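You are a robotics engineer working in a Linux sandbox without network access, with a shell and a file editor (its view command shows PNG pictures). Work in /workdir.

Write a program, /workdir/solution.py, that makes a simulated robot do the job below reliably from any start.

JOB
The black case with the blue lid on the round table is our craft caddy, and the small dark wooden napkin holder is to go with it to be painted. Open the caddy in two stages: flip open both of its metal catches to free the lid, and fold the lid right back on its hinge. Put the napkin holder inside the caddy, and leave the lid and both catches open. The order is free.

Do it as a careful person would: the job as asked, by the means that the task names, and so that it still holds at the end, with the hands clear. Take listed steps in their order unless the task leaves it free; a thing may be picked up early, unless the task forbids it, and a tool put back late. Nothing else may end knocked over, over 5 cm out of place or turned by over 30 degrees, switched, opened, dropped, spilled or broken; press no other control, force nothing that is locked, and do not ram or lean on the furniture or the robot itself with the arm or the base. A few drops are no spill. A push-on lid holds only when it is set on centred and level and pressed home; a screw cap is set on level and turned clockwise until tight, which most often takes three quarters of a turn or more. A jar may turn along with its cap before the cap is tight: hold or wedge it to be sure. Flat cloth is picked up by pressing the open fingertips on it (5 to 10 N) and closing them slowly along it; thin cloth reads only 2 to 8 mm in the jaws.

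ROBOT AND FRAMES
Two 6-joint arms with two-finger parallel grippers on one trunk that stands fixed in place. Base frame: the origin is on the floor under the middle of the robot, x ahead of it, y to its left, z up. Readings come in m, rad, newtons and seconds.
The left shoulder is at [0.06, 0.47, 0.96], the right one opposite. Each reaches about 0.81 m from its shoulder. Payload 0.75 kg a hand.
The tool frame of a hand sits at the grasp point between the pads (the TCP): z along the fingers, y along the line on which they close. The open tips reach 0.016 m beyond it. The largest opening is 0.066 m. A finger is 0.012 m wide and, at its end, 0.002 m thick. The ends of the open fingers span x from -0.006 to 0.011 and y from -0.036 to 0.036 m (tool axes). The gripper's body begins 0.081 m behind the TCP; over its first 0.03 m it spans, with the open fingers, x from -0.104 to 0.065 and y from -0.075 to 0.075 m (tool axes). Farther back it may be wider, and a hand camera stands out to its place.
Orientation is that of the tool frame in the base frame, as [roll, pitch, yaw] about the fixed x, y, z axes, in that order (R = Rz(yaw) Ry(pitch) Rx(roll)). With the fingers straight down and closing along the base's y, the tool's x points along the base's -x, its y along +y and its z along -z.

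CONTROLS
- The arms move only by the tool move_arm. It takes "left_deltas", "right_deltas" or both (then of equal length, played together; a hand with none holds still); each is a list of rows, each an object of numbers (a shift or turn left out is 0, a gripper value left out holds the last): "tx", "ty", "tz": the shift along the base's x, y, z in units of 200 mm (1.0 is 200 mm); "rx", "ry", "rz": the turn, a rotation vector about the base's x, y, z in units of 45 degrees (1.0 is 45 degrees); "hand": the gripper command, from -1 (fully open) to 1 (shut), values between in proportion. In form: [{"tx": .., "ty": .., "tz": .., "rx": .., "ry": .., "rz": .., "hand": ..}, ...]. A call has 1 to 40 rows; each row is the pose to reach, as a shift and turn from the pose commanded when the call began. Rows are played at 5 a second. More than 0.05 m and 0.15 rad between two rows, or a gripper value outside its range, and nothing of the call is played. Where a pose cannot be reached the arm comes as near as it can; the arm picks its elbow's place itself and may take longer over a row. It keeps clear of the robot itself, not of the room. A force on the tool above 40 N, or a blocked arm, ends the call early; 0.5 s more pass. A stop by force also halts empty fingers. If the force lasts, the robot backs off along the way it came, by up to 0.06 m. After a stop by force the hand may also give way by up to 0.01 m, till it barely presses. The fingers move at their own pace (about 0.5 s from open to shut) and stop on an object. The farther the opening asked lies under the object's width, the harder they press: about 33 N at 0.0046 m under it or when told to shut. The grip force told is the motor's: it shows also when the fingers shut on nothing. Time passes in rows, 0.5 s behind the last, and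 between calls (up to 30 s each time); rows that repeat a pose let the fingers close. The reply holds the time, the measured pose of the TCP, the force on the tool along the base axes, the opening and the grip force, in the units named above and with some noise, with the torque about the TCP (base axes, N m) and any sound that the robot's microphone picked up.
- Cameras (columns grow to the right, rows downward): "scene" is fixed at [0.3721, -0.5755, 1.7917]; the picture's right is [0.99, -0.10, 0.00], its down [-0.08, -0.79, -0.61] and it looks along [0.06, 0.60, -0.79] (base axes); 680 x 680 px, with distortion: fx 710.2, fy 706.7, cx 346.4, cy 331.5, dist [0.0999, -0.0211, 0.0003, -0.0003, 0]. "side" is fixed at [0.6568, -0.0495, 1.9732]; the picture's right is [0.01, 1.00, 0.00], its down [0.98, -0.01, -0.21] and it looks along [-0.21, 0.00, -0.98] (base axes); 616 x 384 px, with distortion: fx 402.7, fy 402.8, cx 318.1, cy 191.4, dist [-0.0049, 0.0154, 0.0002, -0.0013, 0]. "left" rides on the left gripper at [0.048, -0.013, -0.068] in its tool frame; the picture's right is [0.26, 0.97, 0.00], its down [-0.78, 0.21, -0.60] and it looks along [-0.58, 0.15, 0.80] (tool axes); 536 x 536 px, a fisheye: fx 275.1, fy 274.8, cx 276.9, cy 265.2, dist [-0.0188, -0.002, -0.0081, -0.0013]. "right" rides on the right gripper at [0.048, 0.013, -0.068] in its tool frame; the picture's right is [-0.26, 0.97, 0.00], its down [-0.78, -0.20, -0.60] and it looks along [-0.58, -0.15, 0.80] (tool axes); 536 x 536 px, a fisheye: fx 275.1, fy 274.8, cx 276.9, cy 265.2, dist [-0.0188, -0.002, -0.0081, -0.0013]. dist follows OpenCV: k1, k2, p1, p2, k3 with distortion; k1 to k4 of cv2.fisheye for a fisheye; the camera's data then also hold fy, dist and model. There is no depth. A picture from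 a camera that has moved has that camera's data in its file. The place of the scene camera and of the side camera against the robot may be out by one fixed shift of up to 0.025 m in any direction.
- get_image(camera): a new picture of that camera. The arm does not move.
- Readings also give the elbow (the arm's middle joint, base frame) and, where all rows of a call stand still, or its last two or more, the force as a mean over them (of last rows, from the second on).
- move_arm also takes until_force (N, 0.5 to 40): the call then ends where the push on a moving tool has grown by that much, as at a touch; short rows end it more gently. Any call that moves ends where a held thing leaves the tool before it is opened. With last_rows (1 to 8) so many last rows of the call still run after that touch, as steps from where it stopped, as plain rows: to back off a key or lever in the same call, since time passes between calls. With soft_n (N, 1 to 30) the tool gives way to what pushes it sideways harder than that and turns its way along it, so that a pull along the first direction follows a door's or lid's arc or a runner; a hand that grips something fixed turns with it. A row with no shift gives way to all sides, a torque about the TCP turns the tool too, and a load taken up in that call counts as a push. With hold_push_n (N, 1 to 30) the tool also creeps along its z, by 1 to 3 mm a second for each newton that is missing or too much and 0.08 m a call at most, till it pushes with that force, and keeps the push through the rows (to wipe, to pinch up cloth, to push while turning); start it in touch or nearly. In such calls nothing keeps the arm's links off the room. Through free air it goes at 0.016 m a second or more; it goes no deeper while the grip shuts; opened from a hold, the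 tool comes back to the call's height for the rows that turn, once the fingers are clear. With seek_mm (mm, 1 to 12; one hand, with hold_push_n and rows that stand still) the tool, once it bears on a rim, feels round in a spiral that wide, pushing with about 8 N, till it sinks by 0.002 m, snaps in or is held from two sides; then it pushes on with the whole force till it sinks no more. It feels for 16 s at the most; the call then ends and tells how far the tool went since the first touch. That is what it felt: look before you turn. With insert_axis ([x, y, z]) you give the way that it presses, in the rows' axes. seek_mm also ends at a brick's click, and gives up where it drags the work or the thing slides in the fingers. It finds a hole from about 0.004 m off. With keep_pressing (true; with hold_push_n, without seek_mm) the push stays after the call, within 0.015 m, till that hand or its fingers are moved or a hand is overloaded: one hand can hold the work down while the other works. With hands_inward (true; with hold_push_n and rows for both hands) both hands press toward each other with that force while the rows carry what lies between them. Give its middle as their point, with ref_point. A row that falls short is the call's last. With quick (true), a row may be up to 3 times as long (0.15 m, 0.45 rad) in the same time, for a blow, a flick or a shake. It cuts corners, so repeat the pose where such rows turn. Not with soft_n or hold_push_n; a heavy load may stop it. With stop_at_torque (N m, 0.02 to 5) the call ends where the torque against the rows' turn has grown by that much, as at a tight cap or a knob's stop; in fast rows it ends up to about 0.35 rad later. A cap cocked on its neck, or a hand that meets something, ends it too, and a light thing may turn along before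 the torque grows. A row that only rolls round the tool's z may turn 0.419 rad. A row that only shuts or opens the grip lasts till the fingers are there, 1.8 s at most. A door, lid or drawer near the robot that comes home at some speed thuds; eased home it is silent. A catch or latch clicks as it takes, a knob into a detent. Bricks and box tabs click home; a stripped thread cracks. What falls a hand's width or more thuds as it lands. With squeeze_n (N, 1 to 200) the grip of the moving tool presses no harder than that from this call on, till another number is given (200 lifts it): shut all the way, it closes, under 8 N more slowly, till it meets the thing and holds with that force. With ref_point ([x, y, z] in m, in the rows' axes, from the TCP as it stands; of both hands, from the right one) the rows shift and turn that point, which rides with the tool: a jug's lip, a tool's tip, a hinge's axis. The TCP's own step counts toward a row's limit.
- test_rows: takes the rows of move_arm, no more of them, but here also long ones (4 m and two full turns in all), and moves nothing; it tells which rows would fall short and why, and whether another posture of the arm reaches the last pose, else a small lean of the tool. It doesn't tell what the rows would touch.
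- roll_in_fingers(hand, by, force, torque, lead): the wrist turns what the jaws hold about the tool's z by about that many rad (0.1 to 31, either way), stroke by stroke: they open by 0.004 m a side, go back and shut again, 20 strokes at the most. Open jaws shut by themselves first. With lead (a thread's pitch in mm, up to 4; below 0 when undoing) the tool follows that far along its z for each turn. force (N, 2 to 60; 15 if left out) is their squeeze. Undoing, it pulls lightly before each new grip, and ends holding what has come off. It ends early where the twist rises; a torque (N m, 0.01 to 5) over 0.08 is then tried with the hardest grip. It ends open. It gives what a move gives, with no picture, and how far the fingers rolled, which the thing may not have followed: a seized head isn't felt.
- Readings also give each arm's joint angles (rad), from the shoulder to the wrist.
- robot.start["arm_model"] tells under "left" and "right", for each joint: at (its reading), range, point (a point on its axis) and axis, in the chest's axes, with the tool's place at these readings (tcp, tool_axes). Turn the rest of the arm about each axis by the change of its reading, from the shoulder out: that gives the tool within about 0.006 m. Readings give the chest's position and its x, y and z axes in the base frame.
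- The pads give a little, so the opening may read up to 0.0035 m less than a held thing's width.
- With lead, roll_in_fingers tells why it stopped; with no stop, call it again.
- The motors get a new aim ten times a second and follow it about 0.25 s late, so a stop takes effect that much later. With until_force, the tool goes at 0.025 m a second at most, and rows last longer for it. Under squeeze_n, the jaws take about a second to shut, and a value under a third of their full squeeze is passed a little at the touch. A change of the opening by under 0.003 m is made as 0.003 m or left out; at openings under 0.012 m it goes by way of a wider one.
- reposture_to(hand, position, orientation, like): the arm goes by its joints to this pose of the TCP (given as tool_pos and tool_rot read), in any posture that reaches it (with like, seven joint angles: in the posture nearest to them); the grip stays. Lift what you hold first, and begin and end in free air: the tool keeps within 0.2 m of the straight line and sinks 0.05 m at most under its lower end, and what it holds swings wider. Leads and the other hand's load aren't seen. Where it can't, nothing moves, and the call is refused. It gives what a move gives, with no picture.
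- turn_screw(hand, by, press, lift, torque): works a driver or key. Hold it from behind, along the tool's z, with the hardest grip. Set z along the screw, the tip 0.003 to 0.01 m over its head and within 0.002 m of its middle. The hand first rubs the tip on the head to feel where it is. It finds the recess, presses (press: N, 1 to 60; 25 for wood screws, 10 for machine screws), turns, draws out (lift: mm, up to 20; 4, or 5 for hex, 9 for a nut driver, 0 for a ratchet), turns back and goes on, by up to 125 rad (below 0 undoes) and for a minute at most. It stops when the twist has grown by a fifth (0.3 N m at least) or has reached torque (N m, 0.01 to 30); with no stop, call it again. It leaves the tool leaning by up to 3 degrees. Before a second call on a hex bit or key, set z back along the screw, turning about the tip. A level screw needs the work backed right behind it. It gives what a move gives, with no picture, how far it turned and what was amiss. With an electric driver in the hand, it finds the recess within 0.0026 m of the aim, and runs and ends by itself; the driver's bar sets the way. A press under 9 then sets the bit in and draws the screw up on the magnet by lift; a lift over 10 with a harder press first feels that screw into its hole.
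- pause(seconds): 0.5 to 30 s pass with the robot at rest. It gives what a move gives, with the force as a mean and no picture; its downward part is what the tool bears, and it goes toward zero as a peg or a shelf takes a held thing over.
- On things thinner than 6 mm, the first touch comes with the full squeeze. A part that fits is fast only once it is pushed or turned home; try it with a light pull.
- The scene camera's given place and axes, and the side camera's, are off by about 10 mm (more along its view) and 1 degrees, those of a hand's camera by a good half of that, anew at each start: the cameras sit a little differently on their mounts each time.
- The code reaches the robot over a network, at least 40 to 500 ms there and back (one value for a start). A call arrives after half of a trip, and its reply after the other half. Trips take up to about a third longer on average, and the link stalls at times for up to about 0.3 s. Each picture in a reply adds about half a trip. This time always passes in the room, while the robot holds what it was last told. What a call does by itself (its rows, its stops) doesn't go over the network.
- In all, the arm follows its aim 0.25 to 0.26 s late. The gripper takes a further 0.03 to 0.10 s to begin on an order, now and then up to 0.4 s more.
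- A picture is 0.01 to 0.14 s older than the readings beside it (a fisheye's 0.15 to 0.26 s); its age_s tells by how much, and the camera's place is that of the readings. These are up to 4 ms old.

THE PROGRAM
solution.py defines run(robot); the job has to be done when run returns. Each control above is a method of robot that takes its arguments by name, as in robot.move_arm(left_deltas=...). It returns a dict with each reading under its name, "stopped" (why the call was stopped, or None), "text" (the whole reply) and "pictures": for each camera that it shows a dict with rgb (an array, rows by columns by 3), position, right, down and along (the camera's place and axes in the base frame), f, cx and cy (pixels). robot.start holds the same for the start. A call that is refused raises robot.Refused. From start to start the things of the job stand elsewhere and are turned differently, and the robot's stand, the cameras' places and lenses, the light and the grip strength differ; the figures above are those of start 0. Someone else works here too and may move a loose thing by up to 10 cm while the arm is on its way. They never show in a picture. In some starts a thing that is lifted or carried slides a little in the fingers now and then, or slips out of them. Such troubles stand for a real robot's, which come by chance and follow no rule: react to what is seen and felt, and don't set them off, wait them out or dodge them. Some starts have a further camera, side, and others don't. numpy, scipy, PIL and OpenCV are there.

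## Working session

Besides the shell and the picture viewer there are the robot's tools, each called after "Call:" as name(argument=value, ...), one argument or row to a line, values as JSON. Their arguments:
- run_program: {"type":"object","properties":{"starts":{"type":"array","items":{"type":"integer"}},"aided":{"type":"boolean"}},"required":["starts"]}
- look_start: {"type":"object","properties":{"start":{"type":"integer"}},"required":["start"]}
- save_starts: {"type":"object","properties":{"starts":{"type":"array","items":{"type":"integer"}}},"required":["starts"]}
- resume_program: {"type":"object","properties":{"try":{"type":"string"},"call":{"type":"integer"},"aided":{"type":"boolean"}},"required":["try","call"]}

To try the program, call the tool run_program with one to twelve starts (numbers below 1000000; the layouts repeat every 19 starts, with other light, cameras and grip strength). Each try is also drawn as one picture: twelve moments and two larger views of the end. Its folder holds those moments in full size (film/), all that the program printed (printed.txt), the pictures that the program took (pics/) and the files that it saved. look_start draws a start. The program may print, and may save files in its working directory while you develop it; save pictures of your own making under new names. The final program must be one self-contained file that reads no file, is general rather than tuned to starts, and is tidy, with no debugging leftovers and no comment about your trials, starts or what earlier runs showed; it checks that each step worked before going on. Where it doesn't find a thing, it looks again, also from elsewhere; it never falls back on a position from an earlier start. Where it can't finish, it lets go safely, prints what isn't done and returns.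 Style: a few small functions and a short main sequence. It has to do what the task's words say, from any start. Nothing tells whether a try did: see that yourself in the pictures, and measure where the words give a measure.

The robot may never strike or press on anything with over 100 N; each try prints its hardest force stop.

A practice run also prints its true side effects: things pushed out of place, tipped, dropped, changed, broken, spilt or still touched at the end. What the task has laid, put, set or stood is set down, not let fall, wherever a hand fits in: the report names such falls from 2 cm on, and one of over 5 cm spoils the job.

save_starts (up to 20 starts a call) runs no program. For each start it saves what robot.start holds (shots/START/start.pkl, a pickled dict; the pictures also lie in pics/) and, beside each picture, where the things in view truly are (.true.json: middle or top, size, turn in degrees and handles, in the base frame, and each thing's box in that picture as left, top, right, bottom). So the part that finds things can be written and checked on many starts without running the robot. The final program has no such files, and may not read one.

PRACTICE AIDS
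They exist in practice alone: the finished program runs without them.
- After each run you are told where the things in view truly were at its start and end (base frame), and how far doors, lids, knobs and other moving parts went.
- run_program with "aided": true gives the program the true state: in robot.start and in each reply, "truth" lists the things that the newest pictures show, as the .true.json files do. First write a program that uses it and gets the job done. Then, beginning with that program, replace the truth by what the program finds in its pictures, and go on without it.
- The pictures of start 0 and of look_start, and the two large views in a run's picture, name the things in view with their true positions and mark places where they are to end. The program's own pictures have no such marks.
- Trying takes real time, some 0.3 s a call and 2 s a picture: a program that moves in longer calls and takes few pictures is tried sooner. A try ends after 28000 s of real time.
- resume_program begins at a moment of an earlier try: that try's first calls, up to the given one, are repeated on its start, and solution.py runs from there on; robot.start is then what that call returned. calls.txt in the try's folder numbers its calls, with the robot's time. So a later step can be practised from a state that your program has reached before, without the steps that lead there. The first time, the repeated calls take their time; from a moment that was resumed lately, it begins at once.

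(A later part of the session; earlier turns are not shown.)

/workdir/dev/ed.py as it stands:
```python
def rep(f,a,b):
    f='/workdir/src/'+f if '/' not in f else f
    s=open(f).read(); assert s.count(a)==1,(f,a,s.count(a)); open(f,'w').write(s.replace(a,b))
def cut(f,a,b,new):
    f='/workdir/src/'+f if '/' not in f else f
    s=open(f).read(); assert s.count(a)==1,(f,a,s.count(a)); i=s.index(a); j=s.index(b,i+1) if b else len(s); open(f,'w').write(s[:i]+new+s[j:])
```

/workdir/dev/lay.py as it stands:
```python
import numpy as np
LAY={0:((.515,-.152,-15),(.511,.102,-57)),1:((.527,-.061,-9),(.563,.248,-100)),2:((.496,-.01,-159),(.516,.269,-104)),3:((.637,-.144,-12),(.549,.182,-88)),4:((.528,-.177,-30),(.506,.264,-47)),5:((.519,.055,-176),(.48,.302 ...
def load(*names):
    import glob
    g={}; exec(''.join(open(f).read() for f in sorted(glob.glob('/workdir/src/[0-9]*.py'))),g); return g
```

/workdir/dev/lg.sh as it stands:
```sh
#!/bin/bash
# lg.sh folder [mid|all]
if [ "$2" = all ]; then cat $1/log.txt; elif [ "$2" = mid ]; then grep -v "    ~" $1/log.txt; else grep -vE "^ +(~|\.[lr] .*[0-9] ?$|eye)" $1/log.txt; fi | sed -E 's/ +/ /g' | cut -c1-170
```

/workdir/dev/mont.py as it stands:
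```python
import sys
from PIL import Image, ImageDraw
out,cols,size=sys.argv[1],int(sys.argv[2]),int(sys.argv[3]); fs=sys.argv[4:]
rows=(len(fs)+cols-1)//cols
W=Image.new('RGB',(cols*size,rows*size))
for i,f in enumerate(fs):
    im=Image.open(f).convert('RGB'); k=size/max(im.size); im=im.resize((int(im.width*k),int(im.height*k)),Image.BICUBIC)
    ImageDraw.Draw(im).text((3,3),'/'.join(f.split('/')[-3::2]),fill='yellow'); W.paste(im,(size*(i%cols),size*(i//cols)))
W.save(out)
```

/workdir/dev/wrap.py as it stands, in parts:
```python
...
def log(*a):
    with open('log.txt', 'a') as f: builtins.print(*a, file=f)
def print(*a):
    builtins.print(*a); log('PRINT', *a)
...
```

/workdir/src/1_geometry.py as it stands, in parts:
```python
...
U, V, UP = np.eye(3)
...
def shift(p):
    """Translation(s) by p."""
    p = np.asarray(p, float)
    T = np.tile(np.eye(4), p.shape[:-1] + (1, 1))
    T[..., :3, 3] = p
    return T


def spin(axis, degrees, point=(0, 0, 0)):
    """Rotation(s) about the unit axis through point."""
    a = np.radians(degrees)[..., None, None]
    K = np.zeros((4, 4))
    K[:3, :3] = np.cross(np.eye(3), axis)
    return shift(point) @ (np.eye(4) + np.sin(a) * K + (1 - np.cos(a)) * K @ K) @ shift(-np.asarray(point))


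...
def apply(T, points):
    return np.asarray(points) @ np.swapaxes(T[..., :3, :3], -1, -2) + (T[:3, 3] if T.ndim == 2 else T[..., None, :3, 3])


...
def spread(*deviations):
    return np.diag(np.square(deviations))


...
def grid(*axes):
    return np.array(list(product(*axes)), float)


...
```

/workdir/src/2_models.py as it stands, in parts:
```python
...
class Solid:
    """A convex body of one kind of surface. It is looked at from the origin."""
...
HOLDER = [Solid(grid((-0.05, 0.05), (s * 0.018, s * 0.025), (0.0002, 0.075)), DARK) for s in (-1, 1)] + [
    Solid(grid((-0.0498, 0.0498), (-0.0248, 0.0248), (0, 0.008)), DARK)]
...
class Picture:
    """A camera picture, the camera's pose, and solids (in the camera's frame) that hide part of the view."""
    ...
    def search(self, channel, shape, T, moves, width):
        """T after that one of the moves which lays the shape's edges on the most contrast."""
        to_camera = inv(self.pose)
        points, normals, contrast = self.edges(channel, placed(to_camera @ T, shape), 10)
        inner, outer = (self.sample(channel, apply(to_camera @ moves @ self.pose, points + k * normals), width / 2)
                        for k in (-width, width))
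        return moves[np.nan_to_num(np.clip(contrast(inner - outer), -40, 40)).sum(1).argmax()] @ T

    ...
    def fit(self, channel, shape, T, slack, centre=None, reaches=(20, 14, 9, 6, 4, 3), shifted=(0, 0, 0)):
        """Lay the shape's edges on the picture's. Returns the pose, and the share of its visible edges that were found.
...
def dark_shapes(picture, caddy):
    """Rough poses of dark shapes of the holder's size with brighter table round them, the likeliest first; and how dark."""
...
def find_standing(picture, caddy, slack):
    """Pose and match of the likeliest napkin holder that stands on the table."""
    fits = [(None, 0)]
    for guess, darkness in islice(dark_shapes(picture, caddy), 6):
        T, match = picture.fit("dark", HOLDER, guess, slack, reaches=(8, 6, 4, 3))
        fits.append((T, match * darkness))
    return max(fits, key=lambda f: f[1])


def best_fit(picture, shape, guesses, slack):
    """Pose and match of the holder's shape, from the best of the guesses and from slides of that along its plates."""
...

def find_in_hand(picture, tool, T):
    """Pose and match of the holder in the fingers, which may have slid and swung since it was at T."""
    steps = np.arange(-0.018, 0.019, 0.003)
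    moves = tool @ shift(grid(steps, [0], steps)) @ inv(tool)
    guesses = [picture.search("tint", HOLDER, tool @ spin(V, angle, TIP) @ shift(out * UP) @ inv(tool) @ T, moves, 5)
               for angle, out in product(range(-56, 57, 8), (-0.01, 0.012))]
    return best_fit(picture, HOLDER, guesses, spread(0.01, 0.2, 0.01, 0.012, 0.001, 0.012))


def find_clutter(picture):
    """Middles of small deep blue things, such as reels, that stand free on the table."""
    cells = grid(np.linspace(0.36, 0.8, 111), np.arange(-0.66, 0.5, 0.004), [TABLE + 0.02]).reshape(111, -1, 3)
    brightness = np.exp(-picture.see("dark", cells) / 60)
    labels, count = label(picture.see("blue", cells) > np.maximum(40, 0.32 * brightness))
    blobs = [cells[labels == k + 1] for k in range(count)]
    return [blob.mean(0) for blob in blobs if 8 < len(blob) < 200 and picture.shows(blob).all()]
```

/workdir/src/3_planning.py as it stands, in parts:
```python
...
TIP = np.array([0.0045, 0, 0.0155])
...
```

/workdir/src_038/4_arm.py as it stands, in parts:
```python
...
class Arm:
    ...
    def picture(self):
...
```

View /tmp/m.png

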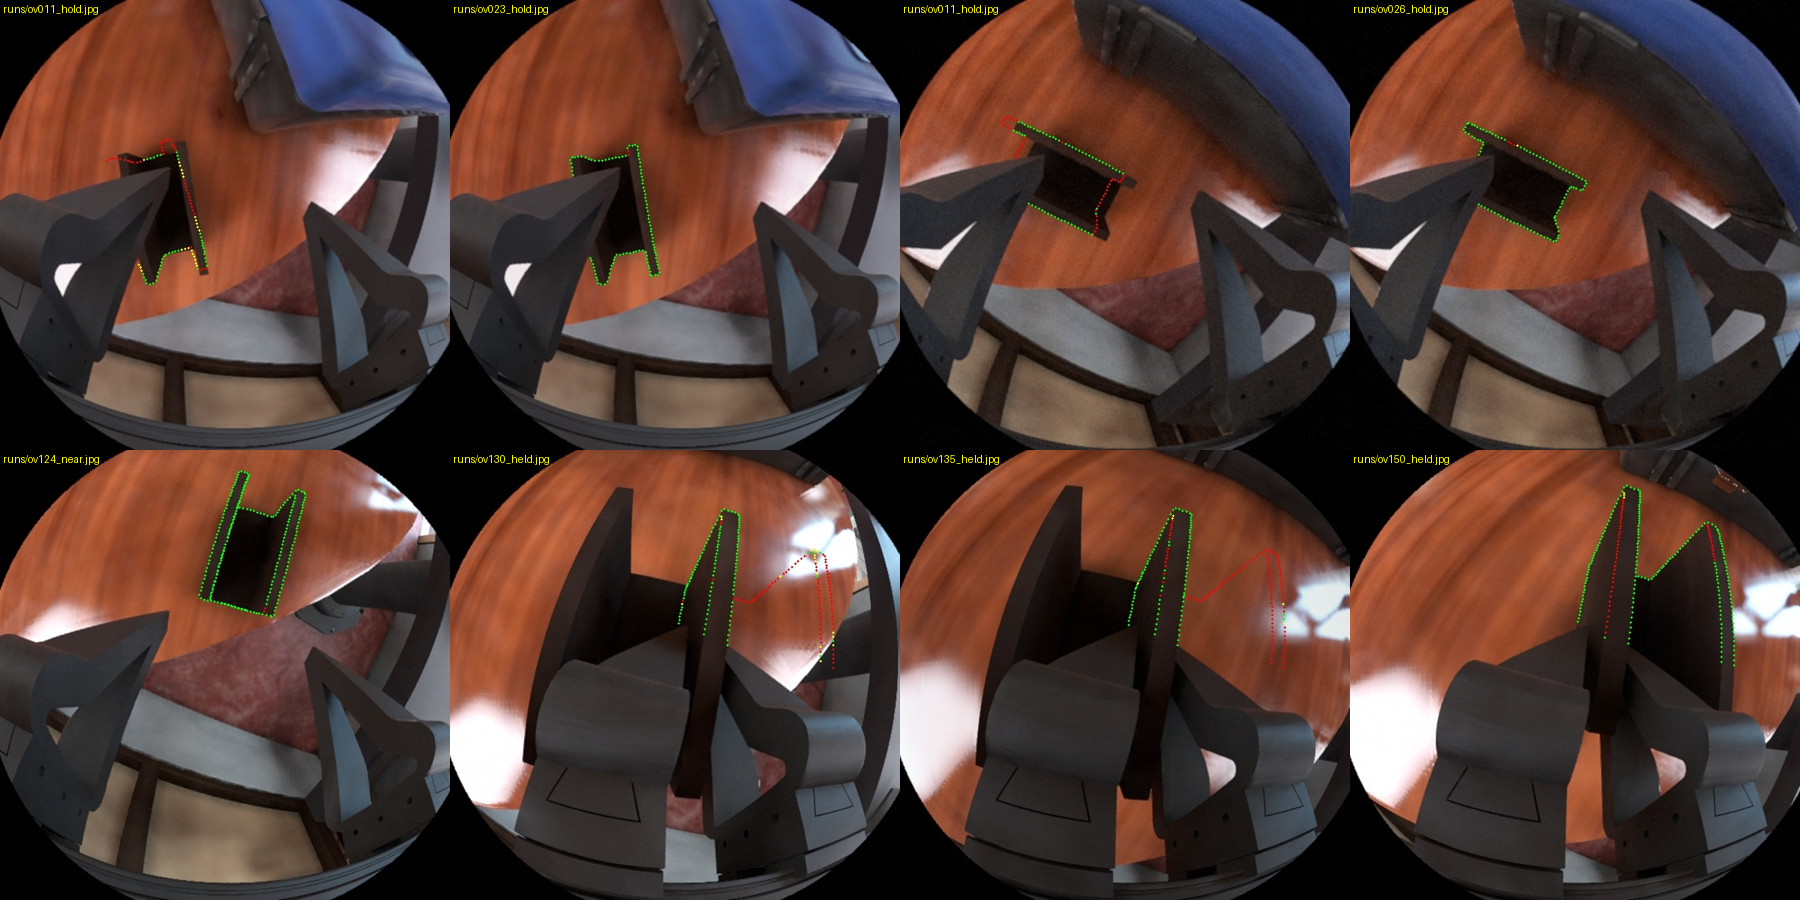

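```bash
cd /workdir/dev; ./py - <<'E'
from ed import *
rep('2_models.py','''    for guess, darkness in islice(dark_shapes(picture, caddy), 6):
        T, match = picture.fit("dark", HOLDER, guess, slack, reaches=(8, 6, 4, 3))
''','''    for (guess, darkness), coarse in product(islice(dark_shapes(picture, caddy), 6), ((), (24, 16, 12))):
        T, match = picture.fit("dark", HOLDER, guess, slack, reaches=(*coarse, 8, 6, 4, 3))
''')
cut('2_models.py','def find_in_hand','def find_clutter','''def find_in_hand(picture, tool, T):
    """Pose and match of the holder, thought to be at T. It may have slid and swung, or be held by its other plate."""
    steps = np.arange(-0.018, 0.019, 0.003)
    moves = tool @ shift(grid(steps, [0], steps)) @ inv(tool)
    loads = inv(tool) @ T @ shift(np.outer((0, 2), V * apply(inv(T) @ tool, TIP)))
    guesses = [picture.search("tint", HOLDER, tool @ spin(V, angle, TIP) @ shift(out * UP) @ load, moves, 5)
               for load, angle, out in product(loads, range(-56, 57, 8), (-0.01, 0.012))]
    return best_fit(picture, HOLDER, guesses, spread(0.01, 0.2, 0.01, 0.012, 0.001, 0.012))


''')
E
cat > h6.py <<'E'
# offline: refit all saved in-hand pictures, compare with the logged fits
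from lay import *; G=load(); globals().update(G); import sys,glob,pickle,re,time
from multiprocessing import Pool
def one(f):
    lens,P,cover,tool,T,truth=pickle.load(open(f,'rb')); p=Picture(lens); p.pose=P; p.cover=[Solid(*c) for c in cover]
    t=time.process_time(); R,m=find_in_hand(p,tool,T); n=int(f[-7:-4])
    l=[l for l in open(f.rsplit('/',1)[0]+'/log.txt') if f'held #{n} ' in l][0]
    old=np.array(re.search(r'tip \[([^]]*)\]',l).group(1).split(),float); om=float(re.search(r' m(\S+)',l).group(1)); new=1000*apply(inv(R)@tool,TIP)
    return f[14:],round(m,2),om,new.round(),old,round(time.process_time()-t,1)
R=Pool(2).map(one,sorted(sum((glob.glob(f'/workdir/runs/{a}*/held*.pkl') for a in sys.argv[1:]),[]))); print(len(R),R[0])
for r in R:
    if norm(r[3]-r[4])>4 or r[1]<r[2]-.05: print(*r)
E
```

```text
(no output)
```

```bash
cd /workdir/dev; cat /tmp/bash_jobs.1000/3127b528731c/stdout; ./py h6.py 038 043 033
```

```text
 inf 100 (0.59 -0.07 -69) 5.8r/0.6r 4.5l/1.0l away0 lateinf earlyinf fing20.9r d0.597 pickinf
 inf 104 (0.62 -0.08 -77) 5.1r/0.7r 14.9l/1.7l away0 lateinf earlyinf finginfl d0.674 pickinf
 inf 105 (0.63 -0.09 -66) infl/1.5r 25.3l/2.0l away0 lateinf earlyinf finginfl d0.663 pickinf
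 inf 122 (0.61 -0.27 -5) S0.5r 1.6r/0.6r 0.0r/0.2r away100 lateinf earlyinf fing0.4r d0.513 pickinf
 inf 131 (0.63 -0.07 -62) infl/2.4r 6.8l/1.8l away0 lateinf earlyinf finginfl d0.647 pickinf
 inf 135 (0.58 -0.19 -6) S0.6r 1.6r/0.6r 0.0r/0.2r away75 lateinf earlyinf fing0.4r d0.518 pickinf
 inf 139 (0.61 -0.21 -12) S0.9r 1.4r/0.5r 0.0r/0.2r away100 lateinf earlyinf fing0.5r d0.511 pickinf
 inf 148 (0.59 -0.09 -40) infl/1.4r 5.9r/0.6r away0 lateinf earlyinf fing8.4r d0.592 pickinf
 inf 153 (0.64 -0.09 -172) infl/infl 5.5r/2.9l away0 late6.8 early10.8 hand2.7r d0.577 pick16.7
 inf 154 (0.63 -0.13 -195) infl/infl S2.5r 1.4l/0.5l S2.3r away0 late4.0 earlyinf hand1.5r d0.555 pick9.7
 inf 162 (0.50 -0.21 -60) 0.8r/0.2r 0.8r/0.2r away0 lateinf earlyinf fing5.9r d0.506 pickinf
20.4 140 (0.60 -0.06 -47) S20.4l 1.8r/0.3r 2.0r/0.2r S3.4l away26 late5.2 early8.1 hand4.1l d0.588 pick4.5
 8.0 117 (0.63 -0.24 -68) 4.1r/0.5r 4.1r/0.5r S8.0r away26 late4.6 early5.9 fing1.9r d0.552 pick11.0
 5.2 121 (0.59 -0.18 -22) 5.2r/1.2r 0.6r/0.2r away0 late3.5 earlyinf fing1.2r d0.552 pick9.3
 4.9 136 (0.51 -0.27 -171) 2.8r/4.9r 0.0r/0.5r away0 late2.9 earlyinf hand0.2r d0.504 pick11.1
 4.9 138 (0.58 0.01 -77) 4.9r/0.8r 1.5l/0.5l S3.5l away26 late3.9 earlyinf fing3.1l d0.576 pick3.1
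 4.9 147 (0.49 -0.30 -182) 1.7r/4.9r 0.0r/0.5r away0 late3.2 earlyinf hand0.1r d0.522 pick12.4
 4.7 113 (0.50 -0.24 -165) 2.9r/4.7r 0.0r/0.4r away0 late2.8 earlyinf hand0.2r d0.518 pick10.7
 4.6 145 (0.54 -0.05 -195) S3.7l 4.6l/1.1l 0.5l/0.2l S3.2l away26 late3.9 earlyinf hand2.7r d0.571 pick4.9
 4.6 156 (0.51 -0.30 -175) 2.4r/4.6r 0.0r/0.5r away0 late2.4 earlyinf hand0.1r d0.534 pick9.3
 4.5 108 (0.56 -0.25 15) 4.5r/2.6r 0.4r/0.3r away0 late4.9 early6.2 fing2.2r d0.555 pick10.7
 4.4 124 (0.65 -0.20 -45) S4.4r 1.3r/0.3r 0.9r/0.2r S1.8r away26 late4.2 early5.7 fing1.7r d0.564 pick10.0
 4.3 163 (0.62 -0.29 -76) 2.9r/0.3r 2.6r/0.3r away0 late7.9 early8.3 fing4.3r d0.564 pick14.4
 4.2 165 (0.56 -0.07 -33) S4.2r 1.2r/0.3r 0.8r/0.2r S2.6r away26 late3.6 earlyinf fing2.2r d0.566 pick5.6
 4.1 102 (0.52 -0.07 -22) 4.1r/0.8r 1.3r/0.2r away0 late3.2 earlyinf fing1.4r d0.545 pick7.1
 3.9 114 (0.61 -0.24 -104) 3.9r/0.9r 0.6r/0.2r away0 late3.5 earlyinf fing0.9r d0.538 pick10.5
 3.7 110 (0.50 -0.03 -174) S1.3r 3.7l/0.8l 0.6l/0.2l S1.3r away26 late2.1 earlyinf hand1.0r d0.537 pick4.7
 3.7 128 (0.54 -0.29 14) 3.1r/1.9r 0.0r/0.3r away0 late5.2 early5.5 hand1.5r d0.564 pick14.6
 3.7 159 (0.52 -0.12 -99) 3.7r/1.0r 0.2r/0.2r away0 late3.8 earlyinf fing0.9r d0.531 pick11.6
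 3.6 166 (0.56 -0.24 -124) 3.6r/0.9r 0.3r/0.2r away0 late3.2 earlyinf fing0.8r d0.482 pick9.9
70 p8.txt
119 ('033_start66/held112.pkl', np.float64(0.81), 0.81, array([18., 21., 36.]), array([18., 21., 36.]), 3.0)
033_start73/held139.pkl 0.66 0.86 [20. 21. 38.] [-80.  21.  38.] 2.2
033_start73/held150.pkl 0.82 0.91 [-80.  21.  38.] [20. 21. 38.] 2.0
033_start74/held123.pkl 0.84 0.84 [-18.  21.  38.] [82. 22. 38.] 2.2
033_start78/held143.pkl 0.87 0.89 [-16. -21.  42.] [ 84. -22.  41.] 2.9
038_start112/held133.pkl 0.51 0.47 [22. 22. 10.] [ 14. -22.  43.] 2.9
043_start113/held130.pkl 0.89 0.51 [-6. 21. 39.] [ -6. -22.  39.] 2.8
043_start113/held135.pkl 0.83 0.44 [-6. 21. 39.] [ -7. -22.  38.] 2.8
```

```bash
cd /workdir; dev/lg.sh runs/038_start112 | grep -E "held|nearby|lift|PRINT" | sed 's/TRUE.*nap/nap/'; grep -h " held #" runs/03[4-8]*/log.txt runs/043*/log.txt | awk '{print $3}' | sort | uniq -c | head -12 | tr '\n' ' '; cd dev; ./py mont.py /tmp/m.png 3 450 $(ls ../runs/038_start112/ov*held.jpg | head -3)
```

```text
PRINT Setback: the right arm is blocked.
 nearby #126 m0.85 [ 3.3 -0.6 1.3] [-0. 0.4 -0. ] nap[0.491, 0.253, 0.867]178.0/0
 lift 5.5 [-20. 60. 30.]
 held #133 m0.47 tilt 53 tip [ 14 -22 43] was [-20 -22 38] turn 54 [450 298 914] [0.468, 0.304, 0.885]176.0/18
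 held #137 m0.71 tilt 19 tip [-12 -22 53] was [-20 -21 38] turn 19 [ 618 19 1005] [0.619, 0.026, 1.005]159.0/19
PRINT Setback: the napkin holder has slid in the fingers.
 held #139 m0.71 tilt 19 tip [-12 -22 53] was [-12 -22 53] turn 0 [ 618 19 1005] [0.619, 0.026, 1.005]159.0/19
 held #143 m0.72 tilt 24 tip [-12 -22 53] was [-12 -22 53] turn 0 [ 577 23 1045] [0.578, 0.029, 1.043]159.0/23
 held #148 m0.78 tilt 8 tip [-13 -22 51] was [-12 -22 53] turn 15 [585 19 877] [0.583, 0.025, 0.878]159.0/8
      1 m0.44       1 m0.47       1 m0.51       1 m0.61       1 m0.64       2 m0.66       1 m0.68       1 m0.69       1 m0.70       4 m0.71       5 m0.72       2 m0.73 
```

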